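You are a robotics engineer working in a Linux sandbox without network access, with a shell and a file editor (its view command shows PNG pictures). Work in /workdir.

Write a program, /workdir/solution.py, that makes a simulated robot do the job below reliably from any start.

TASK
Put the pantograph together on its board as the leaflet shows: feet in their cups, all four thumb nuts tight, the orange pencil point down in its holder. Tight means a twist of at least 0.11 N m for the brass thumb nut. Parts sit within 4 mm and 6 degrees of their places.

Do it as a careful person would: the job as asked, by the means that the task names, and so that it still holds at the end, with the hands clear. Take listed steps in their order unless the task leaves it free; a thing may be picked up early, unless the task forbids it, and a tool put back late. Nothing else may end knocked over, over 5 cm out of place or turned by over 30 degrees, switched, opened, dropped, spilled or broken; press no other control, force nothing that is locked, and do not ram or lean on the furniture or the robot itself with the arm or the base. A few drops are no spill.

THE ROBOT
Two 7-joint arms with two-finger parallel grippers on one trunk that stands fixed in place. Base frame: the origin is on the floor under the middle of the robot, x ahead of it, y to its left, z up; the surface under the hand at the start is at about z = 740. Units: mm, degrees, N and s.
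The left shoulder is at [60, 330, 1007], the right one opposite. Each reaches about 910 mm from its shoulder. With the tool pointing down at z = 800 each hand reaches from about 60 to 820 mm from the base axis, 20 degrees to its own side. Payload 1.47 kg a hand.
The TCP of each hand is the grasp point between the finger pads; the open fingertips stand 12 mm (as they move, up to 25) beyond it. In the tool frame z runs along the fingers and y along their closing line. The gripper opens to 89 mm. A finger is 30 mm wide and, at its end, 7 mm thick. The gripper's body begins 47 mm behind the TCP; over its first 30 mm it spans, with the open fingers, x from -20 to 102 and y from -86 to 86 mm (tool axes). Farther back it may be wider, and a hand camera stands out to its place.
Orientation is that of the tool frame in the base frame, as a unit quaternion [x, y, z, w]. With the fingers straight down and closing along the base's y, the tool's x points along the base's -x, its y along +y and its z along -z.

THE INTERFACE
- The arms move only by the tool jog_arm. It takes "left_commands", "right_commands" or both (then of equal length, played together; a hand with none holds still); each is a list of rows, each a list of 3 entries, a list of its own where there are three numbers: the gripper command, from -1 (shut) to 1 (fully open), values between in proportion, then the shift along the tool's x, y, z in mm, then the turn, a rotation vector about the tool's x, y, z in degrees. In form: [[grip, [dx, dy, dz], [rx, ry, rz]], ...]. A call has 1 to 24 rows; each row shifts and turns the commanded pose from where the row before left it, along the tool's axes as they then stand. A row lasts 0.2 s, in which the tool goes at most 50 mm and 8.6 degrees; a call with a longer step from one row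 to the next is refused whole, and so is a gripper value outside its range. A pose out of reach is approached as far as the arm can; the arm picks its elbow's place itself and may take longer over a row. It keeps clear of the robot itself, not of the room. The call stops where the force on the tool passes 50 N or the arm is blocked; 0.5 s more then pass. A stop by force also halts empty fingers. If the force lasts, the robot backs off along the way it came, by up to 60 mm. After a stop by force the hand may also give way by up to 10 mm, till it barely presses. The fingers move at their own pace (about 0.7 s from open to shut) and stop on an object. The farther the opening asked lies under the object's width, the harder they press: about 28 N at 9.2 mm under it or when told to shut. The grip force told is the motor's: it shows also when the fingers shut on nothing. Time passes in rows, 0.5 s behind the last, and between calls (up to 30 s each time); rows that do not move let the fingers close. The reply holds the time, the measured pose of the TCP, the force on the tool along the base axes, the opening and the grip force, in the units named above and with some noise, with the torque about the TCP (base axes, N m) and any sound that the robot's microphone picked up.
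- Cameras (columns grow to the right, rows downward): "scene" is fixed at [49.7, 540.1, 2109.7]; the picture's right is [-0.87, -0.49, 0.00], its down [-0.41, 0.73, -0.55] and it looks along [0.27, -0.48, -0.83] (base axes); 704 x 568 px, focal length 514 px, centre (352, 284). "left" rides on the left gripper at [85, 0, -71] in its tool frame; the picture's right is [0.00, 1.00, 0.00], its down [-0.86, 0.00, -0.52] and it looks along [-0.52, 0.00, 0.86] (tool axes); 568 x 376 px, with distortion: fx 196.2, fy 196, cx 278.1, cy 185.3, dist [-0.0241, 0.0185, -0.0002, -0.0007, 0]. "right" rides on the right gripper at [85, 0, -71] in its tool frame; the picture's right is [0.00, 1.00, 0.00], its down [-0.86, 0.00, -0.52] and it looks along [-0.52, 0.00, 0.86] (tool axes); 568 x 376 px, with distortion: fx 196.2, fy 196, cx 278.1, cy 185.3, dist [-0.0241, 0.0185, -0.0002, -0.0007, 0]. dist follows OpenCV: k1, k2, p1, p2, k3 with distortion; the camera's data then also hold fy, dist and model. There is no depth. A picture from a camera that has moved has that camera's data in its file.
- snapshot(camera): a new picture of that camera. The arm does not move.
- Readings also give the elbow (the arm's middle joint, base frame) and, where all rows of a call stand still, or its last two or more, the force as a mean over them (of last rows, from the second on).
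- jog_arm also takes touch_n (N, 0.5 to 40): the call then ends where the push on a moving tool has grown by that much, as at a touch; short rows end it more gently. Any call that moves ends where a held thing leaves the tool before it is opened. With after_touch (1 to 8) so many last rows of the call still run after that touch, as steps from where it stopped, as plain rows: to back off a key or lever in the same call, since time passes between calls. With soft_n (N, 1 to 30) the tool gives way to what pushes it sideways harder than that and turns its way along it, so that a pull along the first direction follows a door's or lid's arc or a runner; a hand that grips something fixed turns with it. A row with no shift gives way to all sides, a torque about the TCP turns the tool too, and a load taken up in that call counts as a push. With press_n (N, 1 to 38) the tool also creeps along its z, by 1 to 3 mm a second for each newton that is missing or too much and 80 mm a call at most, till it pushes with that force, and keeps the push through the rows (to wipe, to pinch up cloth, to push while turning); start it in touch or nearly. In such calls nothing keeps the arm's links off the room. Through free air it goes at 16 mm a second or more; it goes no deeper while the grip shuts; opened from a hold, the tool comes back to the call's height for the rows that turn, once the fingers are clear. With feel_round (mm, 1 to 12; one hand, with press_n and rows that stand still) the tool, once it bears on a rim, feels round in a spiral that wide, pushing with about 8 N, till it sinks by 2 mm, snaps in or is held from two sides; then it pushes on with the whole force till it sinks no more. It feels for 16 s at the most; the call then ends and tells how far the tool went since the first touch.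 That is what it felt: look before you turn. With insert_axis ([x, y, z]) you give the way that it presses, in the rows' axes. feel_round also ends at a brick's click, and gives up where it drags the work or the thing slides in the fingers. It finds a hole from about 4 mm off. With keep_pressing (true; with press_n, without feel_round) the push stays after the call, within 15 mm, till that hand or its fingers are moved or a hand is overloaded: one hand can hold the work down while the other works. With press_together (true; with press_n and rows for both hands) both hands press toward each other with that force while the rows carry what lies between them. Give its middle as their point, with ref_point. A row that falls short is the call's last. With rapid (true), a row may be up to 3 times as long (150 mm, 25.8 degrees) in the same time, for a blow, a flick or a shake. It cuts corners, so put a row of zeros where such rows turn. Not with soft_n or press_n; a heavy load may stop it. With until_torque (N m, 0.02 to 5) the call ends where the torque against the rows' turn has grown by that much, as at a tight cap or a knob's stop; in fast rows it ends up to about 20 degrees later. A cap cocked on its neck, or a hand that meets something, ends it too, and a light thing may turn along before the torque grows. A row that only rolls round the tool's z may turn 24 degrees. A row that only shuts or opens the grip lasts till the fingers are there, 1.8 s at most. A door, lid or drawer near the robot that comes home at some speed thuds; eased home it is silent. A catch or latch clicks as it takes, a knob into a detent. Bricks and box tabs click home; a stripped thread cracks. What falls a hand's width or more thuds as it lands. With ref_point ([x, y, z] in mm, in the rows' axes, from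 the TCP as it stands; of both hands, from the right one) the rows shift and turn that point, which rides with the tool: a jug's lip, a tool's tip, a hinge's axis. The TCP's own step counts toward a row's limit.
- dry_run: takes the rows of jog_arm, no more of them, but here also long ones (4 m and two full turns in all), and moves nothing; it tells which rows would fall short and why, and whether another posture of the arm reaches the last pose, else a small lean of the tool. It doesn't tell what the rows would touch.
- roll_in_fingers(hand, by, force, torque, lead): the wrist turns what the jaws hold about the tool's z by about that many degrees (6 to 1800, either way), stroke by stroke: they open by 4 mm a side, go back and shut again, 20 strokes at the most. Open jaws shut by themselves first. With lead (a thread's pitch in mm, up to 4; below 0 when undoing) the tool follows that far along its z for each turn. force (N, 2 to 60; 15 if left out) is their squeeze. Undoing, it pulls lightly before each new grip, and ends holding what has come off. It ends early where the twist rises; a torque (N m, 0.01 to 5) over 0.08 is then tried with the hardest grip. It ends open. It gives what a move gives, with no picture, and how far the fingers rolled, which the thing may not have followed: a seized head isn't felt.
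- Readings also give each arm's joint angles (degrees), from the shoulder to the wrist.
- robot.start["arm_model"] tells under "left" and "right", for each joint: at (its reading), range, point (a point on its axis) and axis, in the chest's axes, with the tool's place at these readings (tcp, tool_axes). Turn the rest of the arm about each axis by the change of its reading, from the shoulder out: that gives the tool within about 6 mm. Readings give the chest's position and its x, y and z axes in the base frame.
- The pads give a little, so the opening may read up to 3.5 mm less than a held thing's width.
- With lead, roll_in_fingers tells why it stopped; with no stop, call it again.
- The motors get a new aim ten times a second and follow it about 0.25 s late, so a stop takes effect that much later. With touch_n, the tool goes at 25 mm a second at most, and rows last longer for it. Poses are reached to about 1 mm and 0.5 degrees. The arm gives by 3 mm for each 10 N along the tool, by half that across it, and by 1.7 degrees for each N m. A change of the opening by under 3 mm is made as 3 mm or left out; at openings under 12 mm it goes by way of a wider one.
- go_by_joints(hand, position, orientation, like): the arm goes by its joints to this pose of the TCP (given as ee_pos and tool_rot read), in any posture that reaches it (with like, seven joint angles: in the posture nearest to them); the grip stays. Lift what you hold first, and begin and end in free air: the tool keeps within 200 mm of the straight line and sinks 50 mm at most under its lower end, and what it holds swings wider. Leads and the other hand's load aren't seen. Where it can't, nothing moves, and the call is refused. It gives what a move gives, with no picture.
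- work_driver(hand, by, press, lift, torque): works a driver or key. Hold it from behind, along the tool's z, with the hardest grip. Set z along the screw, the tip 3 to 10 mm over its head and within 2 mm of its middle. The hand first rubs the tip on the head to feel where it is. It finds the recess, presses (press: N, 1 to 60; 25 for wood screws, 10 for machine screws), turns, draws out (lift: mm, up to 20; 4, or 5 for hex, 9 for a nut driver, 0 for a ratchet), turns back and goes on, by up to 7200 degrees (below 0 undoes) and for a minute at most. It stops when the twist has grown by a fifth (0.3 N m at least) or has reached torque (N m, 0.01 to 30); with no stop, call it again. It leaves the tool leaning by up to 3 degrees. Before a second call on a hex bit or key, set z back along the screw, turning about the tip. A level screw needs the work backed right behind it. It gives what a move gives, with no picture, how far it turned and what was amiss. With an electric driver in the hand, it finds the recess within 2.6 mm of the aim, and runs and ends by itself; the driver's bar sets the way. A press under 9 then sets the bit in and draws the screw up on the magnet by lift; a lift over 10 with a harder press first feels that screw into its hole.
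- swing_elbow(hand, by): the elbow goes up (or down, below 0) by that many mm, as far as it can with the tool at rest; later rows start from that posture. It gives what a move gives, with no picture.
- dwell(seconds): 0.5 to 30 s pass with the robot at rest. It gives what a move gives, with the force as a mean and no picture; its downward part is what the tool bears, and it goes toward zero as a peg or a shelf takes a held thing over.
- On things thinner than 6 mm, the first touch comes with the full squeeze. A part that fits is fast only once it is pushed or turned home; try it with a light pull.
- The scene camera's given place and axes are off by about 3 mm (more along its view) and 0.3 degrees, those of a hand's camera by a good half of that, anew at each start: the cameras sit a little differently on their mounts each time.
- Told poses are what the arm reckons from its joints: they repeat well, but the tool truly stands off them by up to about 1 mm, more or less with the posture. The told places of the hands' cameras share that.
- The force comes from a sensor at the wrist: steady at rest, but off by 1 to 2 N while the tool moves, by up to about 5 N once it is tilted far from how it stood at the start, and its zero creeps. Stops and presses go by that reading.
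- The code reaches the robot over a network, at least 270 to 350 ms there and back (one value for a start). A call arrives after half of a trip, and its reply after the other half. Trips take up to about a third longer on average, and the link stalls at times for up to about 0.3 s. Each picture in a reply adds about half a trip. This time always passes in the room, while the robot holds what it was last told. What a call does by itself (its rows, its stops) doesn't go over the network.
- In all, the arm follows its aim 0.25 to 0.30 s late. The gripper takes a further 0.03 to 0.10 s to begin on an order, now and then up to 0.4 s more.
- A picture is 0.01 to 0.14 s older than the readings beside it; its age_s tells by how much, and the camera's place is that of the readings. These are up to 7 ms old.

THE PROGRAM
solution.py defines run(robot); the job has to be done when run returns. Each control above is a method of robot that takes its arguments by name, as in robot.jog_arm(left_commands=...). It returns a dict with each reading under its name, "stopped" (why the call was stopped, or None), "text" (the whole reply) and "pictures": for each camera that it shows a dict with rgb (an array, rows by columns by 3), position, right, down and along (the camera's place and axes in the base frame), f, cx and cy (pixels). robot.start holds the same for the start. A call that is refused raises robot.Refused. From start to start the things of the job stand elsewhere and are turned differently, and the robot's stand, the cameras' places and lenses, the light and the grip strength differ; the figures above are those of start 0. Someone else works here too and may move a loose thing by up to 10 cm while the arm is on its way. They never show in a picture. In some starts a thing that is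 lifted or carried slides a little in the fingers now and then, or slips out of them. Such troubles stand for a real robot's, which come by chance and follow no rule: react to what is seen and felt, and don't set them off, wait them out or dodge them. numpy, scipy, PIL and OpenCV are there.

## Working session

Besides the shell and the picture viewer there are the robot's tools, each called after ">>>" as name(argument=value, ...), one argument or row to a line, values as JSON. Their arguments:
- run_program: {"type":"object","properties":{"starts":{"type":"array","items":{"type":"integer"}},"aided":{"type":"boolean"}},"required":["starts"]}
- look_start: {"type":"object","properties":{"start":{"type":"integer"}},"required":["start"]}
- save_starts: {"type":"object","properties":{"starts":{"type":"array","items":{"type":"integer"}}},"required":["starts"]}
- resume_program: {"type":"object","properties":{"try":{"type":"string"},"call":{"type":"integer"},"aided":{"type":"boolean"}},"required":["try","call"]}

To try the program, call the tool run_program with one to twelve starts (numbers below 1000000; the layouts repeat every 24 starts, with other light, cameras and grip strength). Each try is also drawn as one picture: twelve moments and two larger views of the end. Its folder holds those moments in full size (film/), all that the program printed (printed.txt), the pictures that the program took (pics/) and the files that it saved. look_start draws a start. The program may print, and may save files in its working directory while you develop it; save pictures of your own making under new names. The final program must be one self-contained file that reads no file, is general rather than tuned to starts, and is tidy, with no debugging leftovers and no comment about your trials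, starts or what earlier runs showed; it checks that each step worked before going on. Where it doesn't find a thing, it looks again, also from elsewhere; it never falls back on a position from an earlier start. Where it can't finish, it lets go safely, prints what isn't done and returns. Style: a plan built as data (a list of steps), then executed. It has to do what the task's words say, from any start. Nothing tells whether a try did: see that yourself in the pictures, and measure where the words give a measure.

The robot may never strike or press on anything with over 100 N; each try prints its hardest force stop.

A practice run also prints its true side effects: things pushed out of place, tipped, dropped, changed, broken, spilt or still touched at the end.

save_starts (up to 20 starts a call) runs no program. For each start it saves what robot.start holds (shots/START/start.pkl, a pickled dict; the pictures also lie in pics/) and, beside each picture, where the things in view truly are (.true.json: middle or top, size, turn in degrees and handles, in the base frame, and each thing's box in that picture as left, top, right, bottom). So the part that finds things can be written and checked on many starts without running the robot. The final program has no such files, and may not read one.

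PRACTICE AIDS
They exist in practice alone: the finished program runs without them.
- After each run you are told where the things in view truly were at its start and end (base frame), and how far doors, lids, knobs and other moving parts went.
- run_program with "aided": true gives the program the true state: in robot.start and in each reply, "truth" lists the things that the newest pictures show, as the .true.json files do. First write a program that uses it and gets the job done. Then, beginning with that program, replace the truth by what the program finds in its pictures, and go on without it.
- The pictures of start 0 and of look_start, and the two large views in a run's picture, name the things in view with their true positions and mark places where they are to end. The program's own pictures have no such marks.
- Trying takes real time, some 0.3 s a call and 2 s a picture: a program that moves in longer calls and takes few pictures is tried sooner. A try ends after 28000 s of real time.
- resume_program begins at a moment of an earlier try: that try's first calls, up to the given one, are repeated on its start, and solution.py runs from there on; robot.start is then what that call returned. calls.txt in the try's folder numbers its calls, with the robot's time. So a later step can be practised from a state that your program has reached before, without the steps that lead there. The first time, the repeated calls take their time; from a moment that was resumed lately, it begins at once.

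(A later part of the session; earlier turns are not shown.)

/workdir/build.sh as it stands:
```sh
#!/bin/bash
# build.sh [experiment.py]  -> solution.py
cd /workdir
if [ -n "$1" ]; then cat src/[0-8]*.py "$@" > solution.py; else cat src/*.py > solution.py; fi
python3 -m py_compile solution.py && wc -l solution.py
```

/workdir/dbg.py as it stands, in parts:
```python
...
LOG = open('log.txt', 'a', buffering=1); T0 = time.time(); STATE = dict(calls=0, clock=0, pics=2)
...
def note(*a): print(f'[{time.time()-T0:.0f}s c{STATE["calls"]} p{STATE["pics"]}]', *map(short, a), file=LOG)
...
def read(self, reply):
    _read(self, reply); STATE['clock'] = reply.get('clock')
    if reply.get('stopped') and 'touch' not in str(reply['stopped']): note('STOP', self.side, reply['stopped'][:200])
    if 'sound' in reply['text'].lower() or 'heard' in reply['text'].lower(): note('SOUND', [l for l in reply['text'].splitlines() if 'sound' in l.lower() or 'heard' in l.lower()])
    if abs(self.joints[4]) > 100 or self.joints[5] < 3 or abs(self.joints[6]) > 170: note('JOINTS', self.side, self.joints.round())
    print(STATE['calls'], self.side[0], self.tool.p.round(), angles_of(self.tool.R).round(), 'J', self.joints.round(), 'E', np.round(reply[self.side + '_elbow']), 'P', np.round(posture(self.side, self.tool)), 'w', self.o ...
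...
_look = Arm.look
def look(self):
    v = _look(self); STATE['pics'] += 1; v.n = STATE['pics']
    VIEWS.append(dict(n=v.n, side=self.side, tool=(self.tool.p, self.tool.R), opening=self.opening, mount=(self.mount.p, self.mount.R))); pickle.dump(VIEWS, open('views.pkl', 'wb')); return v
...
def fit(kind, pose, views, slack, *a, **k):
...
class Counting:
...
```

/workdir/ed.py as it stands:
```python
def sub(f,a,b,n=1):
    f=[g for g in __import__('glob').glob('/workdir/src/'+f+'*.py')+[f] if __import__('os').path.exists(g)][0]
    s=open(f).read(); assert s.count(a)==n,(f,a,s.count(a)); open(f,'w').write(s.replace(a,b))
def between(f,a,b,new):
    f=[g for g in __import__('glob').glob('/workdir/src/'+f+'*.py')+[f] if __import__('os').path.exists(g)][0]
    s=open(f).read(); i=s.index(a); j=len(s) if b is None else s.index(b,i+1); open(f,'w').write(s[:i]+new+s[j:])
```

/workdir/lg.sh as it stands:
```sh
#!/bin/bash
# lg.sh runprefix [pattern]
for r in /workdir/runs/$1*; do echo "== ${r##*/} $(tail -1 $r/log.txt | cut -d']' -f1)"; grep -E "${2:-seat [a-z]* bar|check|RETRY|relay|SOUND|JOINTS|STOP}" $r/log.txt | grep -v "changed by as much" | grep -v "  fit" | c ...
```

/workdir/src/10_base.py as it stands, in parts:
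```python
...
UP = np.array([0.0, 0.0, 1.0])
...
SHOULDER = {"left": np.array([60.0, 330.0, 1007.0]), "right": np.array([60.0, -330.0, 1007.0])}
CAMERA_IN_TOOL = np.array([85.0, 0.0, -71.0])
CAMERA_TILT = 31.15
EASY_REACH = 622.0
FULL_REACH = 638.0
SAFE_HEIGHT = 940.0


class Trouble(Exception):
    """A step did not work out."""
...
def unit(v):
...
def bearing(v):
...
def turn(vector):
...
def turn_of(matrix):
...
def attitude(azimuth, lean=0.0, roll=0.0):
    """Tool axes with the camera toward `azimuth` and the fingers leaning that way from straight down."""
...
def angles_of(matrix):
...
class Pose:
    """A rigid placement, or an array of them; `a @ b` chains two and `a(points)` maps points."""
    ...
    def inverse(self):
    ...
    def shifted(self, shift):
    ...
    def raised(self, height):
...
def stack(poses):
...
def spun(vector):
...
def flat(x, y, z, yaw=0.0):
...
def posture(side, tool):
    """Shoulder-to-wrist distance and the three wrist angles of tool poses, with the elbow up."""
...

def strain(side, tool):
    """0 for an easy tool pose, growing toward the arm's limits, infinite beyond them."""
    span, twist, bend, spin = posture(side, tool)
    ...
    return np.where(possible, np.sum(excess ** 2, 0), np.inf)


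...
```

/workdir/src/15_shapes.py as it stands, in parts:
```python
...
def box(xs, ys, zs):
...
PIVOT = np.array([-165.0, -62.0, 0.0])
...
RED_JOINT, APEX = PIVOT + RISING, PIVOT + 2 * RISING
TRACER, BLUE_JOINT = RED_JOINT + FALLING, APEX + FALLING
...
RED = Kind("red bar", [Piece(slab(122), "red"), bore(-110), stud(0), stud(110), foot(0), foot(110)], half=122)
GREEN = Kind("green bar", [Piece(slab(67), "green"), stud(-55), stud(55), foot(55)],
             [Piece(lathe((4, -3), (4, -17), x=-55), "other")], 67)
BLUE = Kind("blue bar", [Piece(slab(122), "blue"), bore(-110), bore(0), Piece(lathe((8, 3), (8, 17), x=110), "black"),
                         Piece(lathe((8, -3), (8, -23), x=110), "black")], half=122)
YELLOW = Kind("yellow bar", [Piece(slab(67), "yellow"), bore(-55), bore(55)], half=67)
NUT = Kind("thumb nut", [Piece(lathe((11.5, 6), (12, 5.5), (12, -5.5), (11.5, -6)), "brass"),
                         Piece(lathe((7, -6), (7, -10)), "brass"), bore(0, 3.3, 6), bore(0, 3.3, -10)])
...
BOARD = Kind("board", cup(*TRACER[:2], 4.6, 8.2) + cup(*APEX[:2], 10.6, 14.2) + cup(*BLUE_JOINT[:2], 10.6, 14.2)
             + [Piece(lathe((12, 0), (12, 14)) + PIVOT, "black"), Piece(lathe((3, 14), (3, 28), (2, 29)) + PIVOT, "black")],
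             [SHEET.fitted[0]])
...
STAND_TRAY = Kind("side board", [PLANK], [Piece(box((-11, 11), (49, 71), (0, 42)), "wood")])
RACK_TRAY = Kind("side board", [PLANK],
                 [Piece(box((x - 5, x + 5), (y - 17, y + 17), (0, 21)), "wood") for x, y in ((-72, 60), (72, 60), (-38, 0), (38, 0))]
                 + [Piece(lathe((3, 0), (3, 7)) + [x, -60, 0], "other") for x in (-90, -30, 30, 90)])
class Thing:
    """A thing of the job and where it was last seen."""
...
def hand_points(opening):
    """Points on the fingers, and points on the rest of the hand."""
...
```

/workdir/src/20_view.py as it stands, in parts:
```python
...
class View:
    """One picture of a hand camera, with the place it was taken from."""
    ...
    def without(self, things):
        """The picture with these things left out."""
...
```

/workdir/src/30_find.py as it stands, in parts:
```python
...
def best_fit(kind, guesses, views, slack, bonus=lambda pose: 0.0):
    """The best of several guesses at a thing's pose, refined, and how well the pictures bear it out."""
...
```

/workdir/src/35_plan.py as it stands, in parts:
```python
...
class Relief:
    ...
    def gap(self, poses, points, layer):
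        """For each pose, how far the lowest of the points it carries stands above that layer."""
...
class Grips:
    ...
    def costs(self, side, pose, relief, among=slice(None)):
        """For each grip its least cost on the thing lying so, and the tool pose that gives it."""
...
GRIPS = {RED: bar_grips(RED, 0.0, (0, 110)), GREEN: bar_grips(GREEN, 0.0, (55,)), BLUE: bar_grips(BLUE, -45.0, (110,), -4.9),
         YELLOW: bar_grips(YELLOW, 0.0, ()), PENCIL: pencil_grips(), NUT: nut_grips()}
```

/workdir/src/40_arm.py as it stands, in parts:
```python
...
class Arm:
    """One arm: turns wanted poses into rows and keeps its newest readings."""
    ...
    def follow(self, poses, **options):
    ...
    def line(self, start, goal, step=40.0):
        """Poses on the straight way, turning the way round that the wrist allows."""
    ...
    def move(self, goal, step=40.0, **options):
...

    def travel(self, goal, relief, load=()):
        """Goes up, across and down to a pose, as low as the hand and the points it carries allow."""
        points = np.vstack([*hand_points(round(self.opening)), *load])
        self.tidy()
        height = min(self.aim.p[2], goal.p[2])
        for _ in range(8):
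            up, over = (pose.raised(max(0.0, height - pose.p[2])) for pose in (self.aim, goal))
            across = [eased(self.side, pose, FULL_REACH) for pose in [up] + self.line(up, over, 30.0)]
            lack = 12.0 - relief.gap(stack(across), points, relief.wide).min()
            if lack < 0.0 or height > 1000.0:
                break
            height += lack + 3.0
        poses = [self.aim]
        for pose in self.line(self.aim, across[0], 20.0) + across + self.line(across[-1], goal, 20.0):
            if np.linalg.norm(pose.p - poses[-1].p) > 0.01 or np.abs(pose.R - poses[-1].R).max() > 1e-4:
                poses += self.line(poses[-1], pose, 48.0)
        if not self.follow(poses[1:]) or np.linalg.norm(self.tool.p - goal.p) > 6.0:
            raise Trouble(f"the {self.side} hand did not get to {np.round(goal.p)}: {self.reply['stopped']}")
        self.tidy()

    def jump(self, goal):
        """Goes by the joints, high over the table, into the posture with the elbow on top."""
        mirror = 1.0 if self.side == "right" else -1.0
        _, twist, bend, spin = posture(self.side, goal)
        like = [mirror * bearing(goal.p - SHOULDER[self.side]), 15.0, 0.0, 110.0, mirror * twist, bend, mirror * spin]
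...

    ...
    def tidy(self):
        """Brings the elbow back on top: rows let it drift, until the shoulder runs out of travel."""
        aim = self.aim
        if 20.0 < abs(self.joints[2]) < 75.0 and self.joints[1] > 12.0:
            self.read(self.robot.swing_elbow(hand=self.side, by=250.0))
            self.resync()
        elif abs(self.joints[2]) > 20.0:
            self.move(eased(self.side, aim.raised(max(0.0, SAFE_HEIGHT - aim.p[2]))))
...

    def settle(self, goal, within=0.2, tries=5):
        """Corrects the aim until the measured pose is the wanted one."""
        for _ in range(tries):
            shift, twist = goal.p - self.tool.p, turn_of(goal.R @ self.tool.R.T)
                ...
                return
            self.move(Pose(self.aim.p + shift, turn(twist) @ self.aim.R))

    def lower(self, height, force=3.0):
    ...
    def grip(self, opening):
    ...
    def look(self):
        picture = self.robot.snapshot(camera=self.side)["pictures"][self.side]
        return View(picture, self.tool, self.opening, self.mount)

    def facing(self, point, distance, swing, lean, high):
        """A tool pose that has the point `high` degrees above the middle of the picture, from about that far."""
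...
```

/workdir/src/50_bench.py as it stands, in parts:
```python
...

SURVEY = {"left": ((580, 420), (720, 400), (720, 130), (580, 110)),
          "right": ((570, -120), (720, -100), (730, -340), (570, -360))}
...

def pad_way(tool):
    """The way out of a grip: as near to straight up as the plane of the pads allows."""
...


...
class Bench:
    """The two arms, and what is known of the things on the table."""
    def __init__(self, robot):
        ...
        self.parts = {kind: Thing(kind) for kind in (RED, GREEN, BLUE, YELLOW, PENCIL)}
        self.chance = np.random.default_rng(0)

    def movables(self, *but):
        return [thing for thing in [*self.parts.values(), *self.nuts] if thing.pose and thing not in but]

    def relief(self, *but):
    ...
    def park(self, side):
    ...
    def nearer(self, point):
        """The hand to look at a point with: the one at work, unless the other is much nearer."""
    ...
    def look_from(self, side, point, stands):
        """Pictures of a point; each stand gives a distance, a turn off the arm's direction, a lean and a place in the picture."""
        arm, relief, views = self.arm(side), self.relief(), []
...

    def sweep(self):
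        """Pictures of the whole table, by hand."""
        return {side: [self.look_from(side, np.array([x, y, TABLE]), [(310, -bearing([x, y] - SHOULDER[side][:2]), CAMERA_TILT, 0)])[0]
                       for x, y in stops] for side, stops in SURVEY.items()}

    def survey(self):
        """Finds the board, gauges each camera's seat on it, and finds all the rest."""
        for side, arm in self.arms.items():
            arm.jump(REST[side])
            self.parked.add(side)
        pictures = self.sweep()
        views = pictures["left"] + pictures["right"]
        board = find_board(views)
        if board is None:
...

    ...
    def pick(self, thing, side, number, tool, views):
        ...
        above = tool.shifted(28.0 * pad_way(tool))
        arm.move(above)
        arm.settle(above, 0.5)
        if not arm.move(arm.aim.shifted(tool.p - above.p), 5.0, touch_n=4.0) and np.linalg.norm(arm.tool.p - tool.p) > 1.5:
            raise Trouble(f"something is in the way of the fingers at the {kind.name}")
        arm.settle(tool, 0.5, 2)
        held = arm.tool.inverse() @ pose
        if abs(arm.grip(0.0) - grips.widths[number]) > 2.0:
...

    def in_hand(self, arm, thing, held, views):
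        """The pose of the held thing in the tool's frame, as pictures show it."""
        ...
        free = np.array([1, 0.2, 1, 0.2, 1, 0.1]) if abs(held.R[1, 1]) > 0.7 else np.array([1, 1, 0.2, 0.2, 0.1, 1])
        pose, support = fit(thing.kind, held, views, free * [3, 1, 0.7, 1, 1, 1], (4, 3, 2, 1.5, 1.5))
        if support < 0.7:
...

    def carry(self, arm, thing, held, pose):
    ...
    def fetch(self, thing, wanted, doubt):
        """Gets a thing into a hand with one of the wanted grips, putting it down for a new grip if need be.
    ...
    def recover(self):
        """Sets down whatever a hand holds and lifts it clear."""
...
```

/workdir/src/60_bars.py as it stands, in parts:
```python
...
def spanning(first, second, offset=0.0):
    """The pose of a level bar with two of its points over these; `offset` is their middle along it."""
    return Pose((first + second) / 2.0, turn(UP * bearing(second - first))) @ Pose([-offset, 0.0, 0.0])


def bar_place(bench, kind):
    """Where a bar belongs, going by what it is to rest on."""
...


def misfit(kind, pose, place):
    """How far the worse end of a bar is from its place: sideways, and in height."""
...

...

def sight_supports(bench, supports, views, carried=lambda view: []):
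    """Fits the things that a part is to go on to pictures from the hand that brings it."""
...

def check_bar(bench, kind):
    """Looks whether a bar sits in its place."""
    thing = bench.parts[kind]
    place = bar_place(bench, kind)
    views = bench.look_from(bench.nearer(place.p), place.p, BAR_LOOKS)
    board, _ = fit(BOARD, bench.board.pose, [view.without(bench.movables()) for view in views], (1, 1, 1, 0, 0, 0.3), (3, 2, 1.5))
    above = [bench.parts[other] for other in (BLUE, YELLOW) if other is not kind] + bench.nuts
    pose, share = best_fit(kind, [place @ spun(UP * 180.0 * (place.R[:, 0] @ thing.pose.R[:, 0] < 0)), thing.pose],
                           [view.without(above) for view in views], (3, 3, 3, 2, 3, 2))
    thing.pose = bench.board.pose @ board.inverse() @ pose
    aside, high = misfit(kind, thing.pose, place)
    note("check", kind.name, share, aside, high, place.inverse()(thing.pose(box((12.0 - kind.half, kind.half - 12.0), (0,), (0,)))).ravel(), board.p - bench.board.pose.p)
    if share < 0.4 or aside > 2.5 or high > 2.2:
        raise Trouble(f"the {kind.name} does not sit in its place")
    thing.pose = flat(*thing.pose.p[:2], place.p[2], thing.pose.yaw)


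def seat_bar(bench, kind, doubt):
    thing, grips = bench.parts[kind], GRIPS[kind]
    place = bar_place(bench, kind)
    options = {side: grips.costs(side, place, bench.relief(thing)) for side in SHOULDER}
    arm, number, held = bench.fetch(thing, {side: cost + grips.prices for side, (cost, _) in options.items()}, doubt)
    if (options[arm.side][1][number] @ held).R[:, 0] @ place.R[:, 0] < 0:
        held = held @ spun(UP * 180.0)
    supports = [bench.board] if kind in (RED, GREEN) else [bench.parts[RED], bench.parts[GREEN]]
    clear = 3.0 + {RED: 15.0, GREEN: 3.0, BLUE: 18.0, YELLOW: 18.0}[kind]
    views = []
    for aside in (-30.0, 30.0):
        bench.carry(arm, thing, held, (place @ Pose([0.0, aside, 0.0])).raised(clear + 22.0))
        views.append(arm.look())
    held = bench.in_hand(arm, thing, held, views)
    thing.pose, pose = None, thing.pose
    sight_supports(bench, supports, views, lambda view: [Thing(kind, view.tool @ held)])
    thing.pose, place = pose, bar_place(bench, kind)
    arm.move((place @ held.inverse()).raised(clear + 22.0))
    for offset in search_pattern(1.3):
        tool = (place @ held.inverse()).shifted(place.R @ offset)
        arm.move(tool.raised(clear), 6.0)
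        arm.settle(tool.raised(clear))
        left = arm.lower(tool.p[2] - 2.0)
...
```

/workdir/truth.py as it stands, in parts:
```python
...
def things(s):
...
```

```bash
cd /workdir; python - <<'EOF'
from ed import *
between('10','def strain',None,'''def sideways(tool):
    """How far out to the side the wrist stands, where a wall may be."""
    return abs(tool.p[..., 1] - 247.0 * tool.R[..., 1, 2])


def strain(side, tool):
    """0 for an easy tool pose, growing toward the arm's limits, infinite beyond them."""
    span, twist, bend, spin = posture(side, tool)
    possible = (260.0 < span) & (span < FULL_REACH) & (abs(twist) < 85.0) & (15.0 < bend) & (bend < 150.0) & (abs(spin) < 155.0)
    excess = np.maximum(0.0, [(span - 600.0) / 15.0, (25.0 - bend) / 6.0, (abs(spin) - 110.0) / 30.0, (abs(twist) - 45.0) / 20.0,
                              (sideways(tool) - 510.0) / 25.0])
    return np.where(possible & (sideways(tool) < SIDE_LIMIT), np.sum(excess ** 2, 0), np.inf)


def eased(side, tool, limit=EASY_REACH, least_bend=15.0):
    """The pose, drawn in or set more upright as far as the arm needs to keep clear of its limits."""
    inward = unit((SHOULDER[side] - tool.p) * [1.0, 1.0, 0.0])
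    for _ in range(100):
        span, twist, bend, _ = posture(side, tool)
        if bend < least_bend or abs(twist) > 85.0:
            tool = Pose(tool.p, attitude(*(angles_of(tool.R) * [1.0, 0.95, 0.95])))
        elif span > limit or sideways(tool) > SIDE_LIMIT:
            tool = tool.shifted(inward * 4.0)
        else:
            break
    return tool
''')
sub('10','SAFE_HEIGHT = 940.0\n','SAFE_HEIGHT = 940.0\nSIDE_LIMIT = 565.0\n')
between('40','    def travel','    def jump','''    def travel(self, goal, relief, load=()):
        """Goes up, across and down to a pose, as low as the hand and the points it carries allow."""
        points = np.vstack([*hand_points(round(self.opening)), *load])
        least_bend = min(30.0, *posture(self.side, stack([self.aim, goal]))[2]) - 1.0
        height = min(self.aim.p[2], goal.p[2])
        for _ in range(8):
            up, over = (pose.raised(max(0.0, height - pose.p[2])) for pose in (self.aim, goal))
            across = [eased(self.side, pose, FULL_REACH, least_bend) for pose in [up] + self.line(up, over, 30.0)]
            lack = 12.0 - relief.gap(stack(across), points, relief.wide).min()
            if lack < 0.0 or height > 1000.0:
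                break
            height += lack + 3.0
        poses = [self.aim]
        for pose in self.line(self.aim, across[0], 20.0) + across + self.line(across[-1], goal, 20.0):
            if np.linalg.norm(pose.p - poses[-1].p) > 0.01 or np.abs(pose.R - poses[-1].R).max() > 1e-4:
                poses += self.line(poses[-1], pose, 48.0)
        twisted = np.cumsum(abs(np.diff(posture(self.side, stack(poses + [goal]))[1])))
        for stretch in np.unique(twisted // 45.0):
            part = [pose for pose, twist in zip(poses[1:] + [goal], twisted) if twist // 45.0 == stretch]
            if not self.follow(part) or np.linalg.norm(self.tool.p - part[-1].p) > 6.0:
                raise Trouble(f"the {self.side} hand did not get to {np.round(goal.p)}: {self.reply['stopped']}")
            self.tidy()

''')
sub('40','''        if 20.0 < abs(self.joints[2]) < 75.0 and self.joints[1] > 12.0:''','''        if 28.0 < abs(self.joints[2]) < 75.0 and self.joints[1] > 12.0:''')
sub('40','''        elif abs(self.joints[2]) > 20.0:''','''        elif abs(self.joints[2]) > 28.0:''')
sub('40','''            self.move(Pose(self.aim.p + shift, turn(twist) @ self.aim.R))
''','''            self.follow([Pose(self.aim.p + shift, turn(twist) @ self.aim.R)] * 4)
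''')
sub('40','''        """Corrects the aim until the measured pose is the wanted one."""
''','''        """Goes to a pose nearby and corrects the aim until the measured pose is the wanted one."""
        self.follow(self.line(self.aim, goal, 8.0) + [goal] * 3)
''')
sub('40','''        picture = self.robot.snapshot(camera=self.side)["pictures"][self.side]
        return View(picture, self.tool, self.opening, self.mount)
''','''        self.read(self.robot.snapshot(camera=self.side))
        return View(self.reply["pictures"][self.side], self.tool, self.opening, self.mount)
''')
between('40','    def facing',None,'''    def facing(self, point, distance, swing, high, lean=0.0):
        """A tool pose that has the point `high` degrees above the middle of the picture, from about that far.

        The hand is spun by `swing` from having its camera outward, and leans outward as far as the reach asks.
        """
        for lean in np.arange(lean, lean + 31.0, 5.0):
            R = attitude(bearing(point - SHOULDER[self.side]), lean) @ turn(-UP * swing)
            sight = R @ turn([0.0, high - CAMERA_TILT, 0.0]) @ UP
            tool = Pose(point - sight * distance - R @ CAMERA_IN_TOOL, R)
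            if posture(self.side, tool)[0] < EASY_REACH:
                break
        return eased(self.side, tool)
''')
between('50','SURVEY = ','def pad_way','''SURVEY = {"left": ((545, 420), (685, 400), (685, 130), (545, 110)),
          "right": ((535, -120), (685, -100), (695, -340), (535, -360))}
REST = {"left": Pose((550, 490, SAFE_HEIGHT), attitude(18, 5)), "right": Pose((550, -490, SAFE_HEIGHT), attitude(-18, 5))}
GAUGE_LOOKS = ((230, 80, 5), (230, 0, 0, 25), (230, -80, 5))
BAR_LOOKS = ((205, 75, 5), (205, -75, 5))
NUT_LOOKS = ((155, 105, 0), (155, 0, 0), (155, -105, 0))


''')
sub('50','''"""Pictures of a point; each stand gives a distance, a turn off the arm's direction, a lean and a place in the picture."""''','''"""Pictures of a point, one from each stand as `Arm.facing` takes it."""''')
between('50','    def sweep','    def survey','''    def sweep(self):
        """Pictures of the whole table, by hand."""
        pictures = {side: [] for side in SURVEY}
        for side, stops in SURVEY.items():
            self.park(side)
            arm = self.arm(side)
            arm.grip(89.0)
            for x, y in stops:
                arm.jump(Pose((x, y, SAFE_HEIGHT + 5.0), attitude(0.0, CAMERA_TILT)))
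                pictures[side].append(arm.look())
        return pictures

''')
sub('50','''        arm.move(above)
        arm.settle(above, 0.5)
''','''        arm.settle(above, 0.5)
''')
sub('50','''        arm.settle(tool, 0.5, 2)
        held''','''        arm.settle(tool, 0.5, 1)
        held''')
sub('50','free * [3, 1, 0.7, 1, 1, 1]','free * [3, 1, 1.5, 1, 1, 1]')
sub('60','''        arm.move(tool.raised(clear), 6.0)
''','')
between('60','def sight_supports','def check_bar','''def sighted(bench, thing, views, carried=lambda view: []):
    """Where these pictures show a thing whose place is known, with their own small error."""
    shown = [view.without(bench.movables(thing) + carried(view)) for view in views]
    pose, share = fit(thing.kind, thing.pose, shown, (1.5, 1.5, 1.5, 0, 0, 0.3), (3, 2, 1.5, 1.5))
    return pose if share > 0.4 else thing.pose


''')
between('60','def bar_place','def misfit','''def bar_place(kind, where):
    """Where a bar belongs, going by what it is to rest on; `where` gives the pose of a kind of thing."""
    if kind in (RED, GREEN):
        board = where(BOARD)
        return spanning(*board([PIVOT, APEX] if kind is RED else [TRACER, BLUE_JOINT])).raised(17.0)
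    red, green = where(RED), where(GREEN)
    if kind is BLUE:
        return spanning(red([110, 0, 0]), green([55, 0, 0]), -55.0).raised(6.0)
    return spanning(green([-55, 0, 0]), red([0, 0, 0])).raised(6.0)


''')
sub('60','''    return Pose((first + second) / 2.0''','''    return Pose((first + second) / 2.0''')
between('60','def check_bar','    for offset in','''def check_bar(bench, kind):
    """Looks whether a bar sits in its place."""
    thing = bench.parts[kind]
    place = bar_place(kind, bench.where)
    views = bench.look_from(bench.nearer(place.p), place.p, BAR_LOOKS)
    board = sighted(bench, bench.board, views)
    above = [bench.parts[other] for other in (BLUE, YELLOW) if other is not kind] + bench.nuts
    way = spun(UP * 180.0 * (place.R[:, 0] @ thing.pose.R[:, 0] < 0))
    pose, share = best_fit(kind, [place @ way, thing.pose], [view.without(above) for view in views], (3, 3, 3, 2, 3, 2))
    thing.pose = bench.board.pose @ board.inverse() @ pose
    aside, high = misfit(kind, thing.pose, place)
    note("check", kind.name, share, aside, high, place.inverse()(thing.pose(box((12.0 - kind.half, kind.half - 12.0), (0,), (0,)))).ravel(), board.p - bench.board.pose.p)
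    if share < 0.4 or aside > 2.5 or high > 2.2:
        raise Trouble(f"the {kind.name} does not sit in its place")
    thing.pose = flat(*thing.pose.p[:2], place.p[2], thing.pose.yaw)


def seat_bar(bench, kind, doubt):
    thing, grips = bench.parts[kind], GRIPS[kind]
    place = bar_place(kind, bench.where)
    options = {side: grips.costs(side, place, bench.relief(thing)) for side in SHOULDER}
    arm, number, held = bench.fetch(thing, {side: cost + grips.prices for side, (cost, _) in options.items()}, doubt)
    if (options[arm.side][1][number] @ held).R[:, 0] @ place.R[:, 0] < 0:
        held = held @ spun(UP * 180.0)
    clear = 3.0 + {RED: 15.0, GREEN: 3.0, BLUE: 18.0, YELLOW: 18.0}[kind]
    views = []
    for aside in (-30.0, 30.0):
        bench.carry(arm, thing, held, (place @ Pose([0.0, aside, 0.0])).raised(clear + 22.0))
        views.append(arm.look())
    held = bench.in_hand(arm, thing, held, views)
    place = bar_place(kind, lambda other: sighted(bench, bench.things[other], views, lambda view: [Thing(kind, view.tool @ held)]))
    arm.move((place @ held.inverse()).raised(clear + 22.0))
''')
sub('50','''        self.chance =''','''        self.things = {BOARD: self.board, **self.parts}
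        self.chance =''')
sub('50','''    def movables(self''','''    def where(self, kind):
        return self.things[kind].pose

    def movables(self''')
sub('dbg.py',"STATE['clock'] = reply.get('clock')","STATE['clock'] = reply.get('clock')")
EOF
./build.sh dbg.py x2.py
```

```text
1449 solution.py
```

>>> run_program(
  starts=[1,5,3,19,0],
)

```text
start 1: the program crashed; ended at 12 s after 5 calls; force stops 0; side effects: none; picture: runs/017_start1/film.png
truly, at the start (base frame, mm): pantograph board middle [658.0, 76.0, 760.0], turned 87.0 degrees; red pantograph bar middle [668.0, 425.0, 768.0], turned -10.0 degrees; green pantograph bar middle [619.0, 354.0, 768.0], turned -7.0 degrees; blue pantograph bar middle [627.0, -192.0, 770.0], turned -11.0 degrees; yellow pantograph bar middle [696.0, -252.0, 773.0], turned -3.0 degrees; jumbo pencil middle [688.0, 483.0, 801.0], turned -100.0 degrees; brass thumb nut middle [819.0, -375.0, 748.0], turned 16.0 degrees; brass thumb nut middle [593.0, -346.0, 752.0], turned 5.0 degrees; brass thumb nut middle [778.0, -267.0, 757.0], turned 25.0 degrees; brass thumb nut middle [773.0, -343.0, 757.0], turned -10.0 degrees; upper bar board middle [696.0, -252.0, 755.0], turned -93.0 degrees
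truly, at the end (base frame, mm): pantograph board middle [658.0, 76.0, 760.0], turned 87.0 degrees; red pantograph bar middle [668.0, 425.0, 768.0], turned -10.0 degrees; green pantograph bar middle [619.0, 354.0, 768.0], turned -7.0 degrees; blue pantograph bar middle [627.0, -192.0, 770.0], turned -11.0 degrees; yellow pantograph bar middle [696.0, -252.0, 773.0], turned -3.0 degrees; jumbo pencil middle [688.0, 483.0, 801.0], turned -100.0 degrees; brass thumb nut middle [593.0, -346.0, 752.0], turned 5.0 degrees; brass thumb nut middle [778.0, -267.0, 757.0], turned 25.0 degrees; brass thumb nut middle [773.0, -343.0, 757.0], turned -10.0 degrees; lower bar board middle [668.0, 425.0, 765.0], turned -100.0 degrees; upper bar board middle [696.0, -252.0, 755.0], turned -93.0 degrees
Traceback (most recent call last):
  File "solution.py", line 1444, in run
    bench=Bench(Counting(robot)); bench.survey(); note('mounts',*[(a.mount.p,turn_of(a.mount.R)) for a in bench.arms.values()],bench.board.pose)
                                  ~~~~~~~~~~~~^^
  File "solution.py", line 1140, in survey
    pictures = self.sweep()
  File "solution.py", line 1132, in sweep
    pictures[side].append(arm.look())
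                          ~~~~~~~~^^
  File "solution.py", line 1408, in look
    v = _look(self); STATE['pics'] += 1; v.n = STATE['pics']
  File "solution.py", line 1036, in look
    self.read(self.robot.snapshot(camera=self.side))
    ~~~~~~~~~^^^^^^^^^^^^^^^^^^^^^^^^^^^^^^^^^^^^^^^
  File "solution.py", line 1398, in read
    _read(self, reply); STATE['clock'] = reply.get('clock')
    ~~~~~^^^^^^^^^^^^^
  File "solution.py", line 926, in read
    self.tool = Pose(reply[side + "_ee_pos"], Rotation.from_quat(reply[side + "_tool_rot"]).as_matrix())
                     ~~~~~^^^^^^^^^^^^^^^^^^
KeyError: 'left_ee_pos'

start 5: the program crashed; ended at 11 s after 5 calls; force stops 0; side effects: none; picture: runs/017_start5/film.png
truly, at the start (base frame, mm): pantograph board middle [717.0, 89.0, 760.0], turned -88.0 degrees; red pantograph bar middle [727.0, 450.0, 768.0], turned 0.0 degrees; green pantograph bar middle [708.0, 365.0, 764.0], turned 169.0 degrees; blue pantograph bar middle [735.0, -150.0, 770.0], turned 0.0 degrees; yellow pantograph bar middle [735.0, -210.0, 773.0], turned 0.0 degrees; jumbo pencil middle [737.0, 511.0, 801.0], turned -90.0 degrees; brass thumb nut middle [596.0, -335.0, 748.0], turned -21.0 degrees; brass thumb nut middle [713.0, -313.0, 752.0], turned 175.0 degrees; brass thumb nut middle [617.0, -212.0, 757.0], turned -164.0 degrees; brass thumb nut middle [883.0, -244.0, 752.0], turned -117.0 degrees; upper bar board middle [735.0, -210.0, 755.0], turned -90.0 degrees
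truly, at the end (base frame, mm): pantograph board middle [717.0, 89.0, 760.0], turned -88.0 degrees; red pantograph bar middle [727.0, 450.0, 768.0], turned 0.0 degrees; green pantograph bar middle [708.0, 365.0, 764.0], turned 169.0 degrees; blue pantograph bar middle [735.0, -150.0, 770.0], turned 0.0 degrees; yellow pantograph bar middle [735.0, -210.0, 773.0], turned 0.0 degrees; jumbo pencil middle [737.0, 511.0, 801.0], turned -90.0 degrees; brass thumb nut middle [596.0, -335.0, 748.0], turned -21.0 degrees; brass thumb nut middle [713.0, -313.0, 752.0], turned 175.0 degrees; brass thumb nut middle [617.0, -212.0, 757.0], turned -164.0 degrees; brass thumb nut middle [883.0, -244.0, 752.0], turned -117.0 degrees; lower bar board middle [727.0, 450.0, 765.0], turned -90.0 degrees; upper bar board middle [735.0, -210.0, 755.0], turned -90.0 degrees
Traceback (most recent call last):
  File "solution.py", line 1444, in run
    bench=Bench(Counting(robot)); bench.survey(); note('mounts',*[(a.mount.p,turn_of(a.mount.R)) for a in bench.arms.values()],bench.board.pose)
                                  ~~~~~~~~~~~~^^
  File "solution.py", line 1140, in survey
    pictures = self.sweep()
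  File "solution.py", line 1132, in sweep
    pictures[side].append(arm.look())
                          ~~~~~~~~^^
  File "solution.py", line 1408, in look
    v = _look(self); STATE['pics'] += 1; v.n = STATE['pics']
  File "solution.py", line 1036, in look
    self.read(self.robot.snapshot(camera=self.side))
    ~~~~~~~~~^^^^^^^^^^^^^^^^^^^^^^^^^^^^^^^^^^^^^^^
  File "solution.py", line 1398, in read
    _read(self, reply); STATE['clock'] = reply.get('clock')
    ~~~~~^^^^^^^^^^^^^
  File "solution.py", line 926, in read
    self.tool = Pose(reply[side + "_ee_pos"], Rotation.from_quat(reply[side + "_tool_rot"]).as_matrix())
                     ~~~~~^^^^^^^^^^^^^^^^^^
KeyError: 'left_ee_pos'

start 3: the program crashed; ended at 11 s after 5 calls; force stops 0; side effects: none; picture: runs/017_start3/film.png
truly, at the start (base frame, mm): pantograph board middle [726.0, 65.0, 760.0], turned -91.0 degrees; red pantograph bar middle [699.0, 375.0, 768.0], turned 2.0 degrees; green pantograph bar middle [701.0, 315.0, 768.0], turned 2.0 degrees; blue pantograph bar middle [816.0, -200.0, 767.0], turned 2.0 degrees; yellow pantograph bar middle [685.0, -260.0, 773.0], turned 0.0 degrees; jumbo pencil middle [706.0, 436.0, 801.0], turned -88.0 degrees; brass thumb nut middle [571.0, -362.0, 752.0], turned 0.0 degrees; brass thumb nut middle [623.0, -374.0, 748.0], turned -174.0 degrees; brass thumb nut middle [546.0, -256.0, 757.0], turned 83.0 degrees; brass thumb nut middle [670.0, -361.0, 752.0], turned -1.0 degrees; upper bar board middle [685.0, -260.0, 755.0], turned -90.0 degrees
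truly, at the end (base frame, mm): pantograph board middle [726.0, 65.0, 760.0], turned -91.0 degrees; red pantograph bar middle [699.0, 375.0, 768.0], turned 2.0 degrees; green pantograph bar middle [701.0, 315.0, 768.0], turned 2.0 degrees; blue pantograph bar middle [816.0, -200.0, 767.0], turned 2.0 degrees; yellow pantograph bar middle [685.0, -260.0, 773.0], turned 0.0 degrees; jumbo pencil middle [706.0, 436.0, 801.0], turned -88.0 degrees; brass thumb nut middle [571.0, -362.0, 752.0], turned 0.0 degrees; brass thumb nut middle [623.0, -374.0, 748.0], turned -174.0 degrees; brass thumb nut middle [546.0, -256.0, 757.0], turned 83.0 degrees; brass thumb nut middle [670.0, -361.0, 752.0], turned -1.0 degrees; lower bar board middle [699.0, 375.0, 765.0], turned -88.0 degrees; upper bar board middle [685.0, -260.0, 755.0], turned -90.0 degrees
Traceback (most recent call last):
  File "solution.py", line 1444, in run
    bench=Bench(Counting(robot)); bench.survey(); note('mounts',*[(a.mount.p,turn_of(a.mount.R)) for a in bench.arms.values()],bench.board.pose)
                                  ~~~~~~~~~~~~^^
  File "solution.py", line 1140, in survey
    pictures = self.sweep()
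  File "solution.py", line 1132, in sweep
    pictures[side].append(arm.look())
                          ~~~~~~~~^^
  File "solution.py", line 1408, in look
    v = _look(self); STATE['pics'] += 1; v.n = STATE['pics']
  File "solution.py", line 1036, in look
    self.read(self.robot.snapshot(camera=self.side))
    ~~~~~~~~~^^^^^^^^^^^^^^^^^^^^^^^^^^^^^^^^^^^^^^^
  File "solution.py", line 1398, in read
    _read(self, reply); STATE['clock'] = reply.get('clock')
    ~~~~~^^^^^^^^^^^^^
  File "solution.py", line 926, in read
    self.tool = Pose(reply[side + "_ee_pos"], Rotation.from_quat(reply[side + "_tool_rot"]).as_matrix())
                     ~~~~~^^^^^^^^^^^^^^^^^^
KeyError: 'left_ee_pos'

start 19: the program crashed; ended at 11 s after 5 calls; force stops 0; side effects: none; picture: runs/017_start19/film.png
truly, at the start (base frame, mm): pantograph board middle [686.0, -32.0, 760.0], turned 176.0 degrees; red pantograph bar middle [711.0, 353.0, 768.0], turned 5.0 degrees; green pantograph bar middle [689.0, 247.0, 764.0], turned 157.0 degrees; blue pantograph bar middle [685.0, -250.0, 770.0], turned 0.0 degrees; yellow pantograph bar middle [685.0, -310.0, 773.0], turned 0.0 degrees; jumbo pencil middle [715.0, 414.0, 801.0], turned -85.0 degrees; brass thumb nut middle [822.0, -424.0, 748.0], turned 75.0 degrees; brass thumb nut middle [724.0, -387.0, 757.0], turned 146.0 degrees; brass thumb nut middle [589.0, -339.0, 757.0], turned 88.0 degrees; brass thumb nut middle [535.0, -364.0, 752.0], turned 90.0 degrees; upper bar board middle [685.0, -310.0, 755.0], turned -90.0 degrees
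truly, at the end (base frame, mm): pantograph board middle [686.0, -32.0, 760.0], turned 176.0 degrees; red pantograph bar middle [711.0, 353.0, 768.0], turned 5.0 degrees; green pantograph bar middle [689.0, 247.0, 764.0], turned 157.0 degrees; blue pantograph bar middle [685.0, -250.0, 770.0], turned 0.0 degrees; yellow pantograph bar middle [685.0, -310.0, 773.0], turned 0.0 degrees; jumbo pencil middle [715.0, 414.0, 801.0], turned -85.0 degrees; brass thumb nut middle [724.0, -387.0, 757.0], turned 146.0 degrees; brass thumb nut middle [589.0, -339.0, 757.0], turned 88.0 degrees; brass thumb nut middle [535.0, -364.0, 752.0], turned 90.0 degrees; lower bar board middle [711.0, 353.0, 765.0], turned -85.0 degrees; upper bar board middle [685.0, -310.0, 755.0], turned -90.0 degrees
Traceback (most recent call last):
  File "solution.py", line 1444, in run
    bench=Bench(Counting(robot)); bench.survey(); note('mounts',*[(a.mount.p,turn_of(a.mount.R)) for a in bench.arms.values()],bench.board.pose)
                                  ~~~~~~~~~~~~^^
  File "solution.py", line 1140, in survey
    pictures = self.sweep()
  File "solution.py", line 1132, in sweep
    pictures[side].append(arm.look())
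                          ~~~~~~~~^^
  File "solution.py", line 1408, in look
    v = _look(self); STATE['pics'] += 1; v.n = STATE['pics']
  File "solution.py", line 1036, in look
    self.read(self.robot.snapshot(camera=self.side))
    ~~~~~~~~~^^^^^^^^^^^^^^^^^^^^^^^^^^^^^^^^^^^^^^^
  File "solution.py", line 1398, in read
    _read(self, reply); STATE['clock'] = reply.get('clock')
    ~~~~~^^^^^^^^^^^^^
  File "solution.py", line 926, in read
    self.tool = Pose(reply[side + "_ee_pos"], Rotation.from_quat(reply[side + "_tool_rot"]).as_matrix())
                     ~~~~~^^^^^^^^^^^^^^^^^^
KeyError: 'left_ee_pos'

start 0: the program crashed; ended at 11 s after 5 calls; force stops 0; side effects: none; picture: runs/017_start0/film.png
truly, at the start (base frame, mm): pantograph board middle [738.0, 100.0, 760.0], turned -91.0 degrees; red pantograph bar middle [696.0, 461.0, 768.0], turned 4.0 degrees; green pantograph bar middle [617.0, 381.0, 764.0], turned 33.0 degrees; blue pantograph bar middle [735.0, -150.0, 770.0], turned 0.0 degrees; yellow pantograph bar middle [735.0, -210.0, 773.0], turned 0.0 degrees; jumbo pencil middle [701.0, 522.0, 801.0], turned -86.0 degrees; brass thumb nut middle [647.0, -332.0, 748.0], turned -113.0 degrees; brass thumb nut middle [693.0, -251.0, 757.0], turned 158.0 degrees; brass thumb nut middle [601.0, -195.0, 757.0], turned 61.0 degrees; brass thumb nut middle [850.0, -215.0, 757.0], turned -167.0 degrees; upper bar board middle [735.0, -210.0, 755.0], turned -90.0 degrees
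truly, at the end (base frame, mm): pantograph board middle [738.0, 100.0, 760.0], turned -91.0 degrees; red pantograph bar middle [696.0, 461.0, 768.0], turned 4.0 degrees; green pantograph bar middle [617.0, 381.0, 764.0], turned 33.0 degrees; blue pantograph bar middle [735.0, -150.0, 770.0], turned 0.0 degrees; yellow pantograph bar middle [735.0, -210.0, 773.0], turned 0.0 degrees; jumbo pencil middle [701.0, 522.0, 801.0], turned -86.0 degrees; brass thumb nut middle [647.0, -332.0, 748.0], turned -113.0 degrees; brass thumb nut middle [693.0, -251.0, 757.0], turned 158.0 degrees; brass thumb nut middle [601.0, -195.0, 757.0], turned 61.0 degrees; brass thumb nut middle [850.0, -215.0, 757.0], turned -167.0 degrees; lower bar board middle [696.0, 461.0, 765.0], turned -86.0 degrees; upper bar board middle [735.0, -210.0, 755.0], turned -90.0 degrees
Traceback (most recent call last):
  File "solution.py", line 1444, in run
    bench=Bench(Counting(robot)); bench.survey(); note('mounts',*[(a.mount.p,turn_of(a.mount.R)) for a in bench.arms.values()],bench.board.pose)
                                  ~~~~~~~~~~~~^^
  File "solution.py", line 1140, in survey
    pictures = self.sweep()
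  File "solution.py", line 1132, in sweep
    pictures[side].append(arm.look())
                          ~~~~~~~~^^
  File "solution.py", line 1408, in look
    v = _look(self); STATE['pics'] += 1; v.n = STATE['pics']
  File "solution.py", line 1036, in look
    self.read(self.robot.snapshot(camera=self.side))
    ~~~~~~~~~^^^^^^^^^^^^^^^^^^^^^^^^^^^^^^^^^^^^^^^
  File "solution.py", line 1398, in read
    _read(self, reply); STATE['clock'] = reply.get('clock')
    ~~~~~^^^^^^^^^^^^^
  File "solution.py", line 926, in read
    self.tool = Pose(reply[side + "_ee_pos"], Rotation.from_quat(reply[side + "_tool_rot"]).as_matrix())
                     ~~~~~^^^^^^^^^^^^^^^^^^
KeyError: 'left_ee_pos'
```

```bash
cd /workdir; ./lg.sh 017
```

```text
== 017_start0 
== 017_start1 
== 017_start19 
== 017_start3 
== 017_start5 
```

```bash
cd /workdir; python - <<'EOF'
from ed import *
sub('40','''        self.read(self.robot.snapshot(camera=self.side))
        return View(self.reply["pictures"][self.side], self.tool, self.opening, self.mount)
''','''        self.rest()
        return View(self.robot.snapshot(camera=self.side)["pictures"][self.side], self.tool, self.opening, self.mount)
''')
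sub('40','''    def look(self):''','''    def rest(self):
        self.read(self.robot.dwell(seconds=0.5))

    def look(self):''')
EOF
cat >> dbg.py <<'EOF'
def P_(p): return None if p is None else (p.p, p.R)
def save(bench, name='state'):
    pickle.dump(dict(parts={k.name: P_(t.pose) for k, t in bench.parts.items()}, board=P_(bench.board.pose), trays=[P_(t.pose) for t in bench.trays],
        nuts=[P_(t.pose) for t in bench.nuts], backdrop=bench.backdrop, mounts={s: P_(a.mount) for s, a in bench.arms.items()}, calls=STATE['calls'],
        parked=set(bench.parked), asked={s: a.asked for s, a in bench.arms.items()}), open(name + '.pkl', 'wb')); note('SAVED', name)
def load(robot, path):
    import glob, zlib, base64
    st = pickle.loads(zlib.decompress(base64.b64decode(path))); bench = Bench(robot); Q = lambda p: None if p is None else Pose(*p)
    for k, t in bench.parts.items(): t.pose = Q(st['parts'][k.name])
    bench.board.pose = Q(st['board']); bench.trays = [Thing(k, Q(p)) for k, p in zip((STAND_TRAY, RACK_TRAY), st['trays'])]
    bench.nuts = [Thing(NUT, Q(p)) for p in st['nuts']]; bench.backdrop = st['backdrop']; bench.parked = st.get('parked', set())
    for s, a in bench.arms.items(): a.mount = Q(st['mounts'][s]); a.asked = st.get('asked', {}).get(s, 89.0)
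    return bench
def guarded(f):
    def run(robot):
        try: f(Counting(robot))
        except Exception as e: print(repr(e)[:200]); print(traceback.format_exc(), file=LOG)
    return run
EOF
cat > st.sh <<'EOF'
#!/bin/bash
# st.sh runprefix name -> st.py with SAVED state; prints the call number
python3 - "$1" "$2" <<'PY'
import sys,glob,zlib,base64,pickle
f=glob.glob(f'/workdir/runs/{sys.argv[1]}*/{sys.argv[2]}.pkl')[0]; b=open(f,'rb').read()
open('/workdir/st.py','w').write('\nSAVED=%r\n'%base64.b64encode(zlib.compress(b)).decode()); print(f,'calls',pickle.loads(b)['calls'])
PY
EOF
chmod +x st.sh
cat > x2.py <<'EOF'

def attempt(bench, f, *a):
    for k in range(4):
        try:
            return f(bench, *a, 1.5 * k)
        except Trouble as e:
            note('RETRY', str(e)); bench.recover()
    raise Trouble('gave up')
@guarded
def run(robot):
    bench=Bench(robot); bench.survey(); note('mounts',*[(a.mount.p,turn_of(a.mount.R)) for a in bench.arms.values()],bench.board.pose)
    try:
        for kind in (RED,GREEN,BLUE,YELLOW): attempt(bench, seat_bar, kind)
    except Trouble as e: print(e)
    for s in SHOULDER: bench.park(s)
    bench.arms['left'].rest(); save(bench)
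EOF
./build.sh dbg.py x2.py
```

```text
1467 solution.py
```

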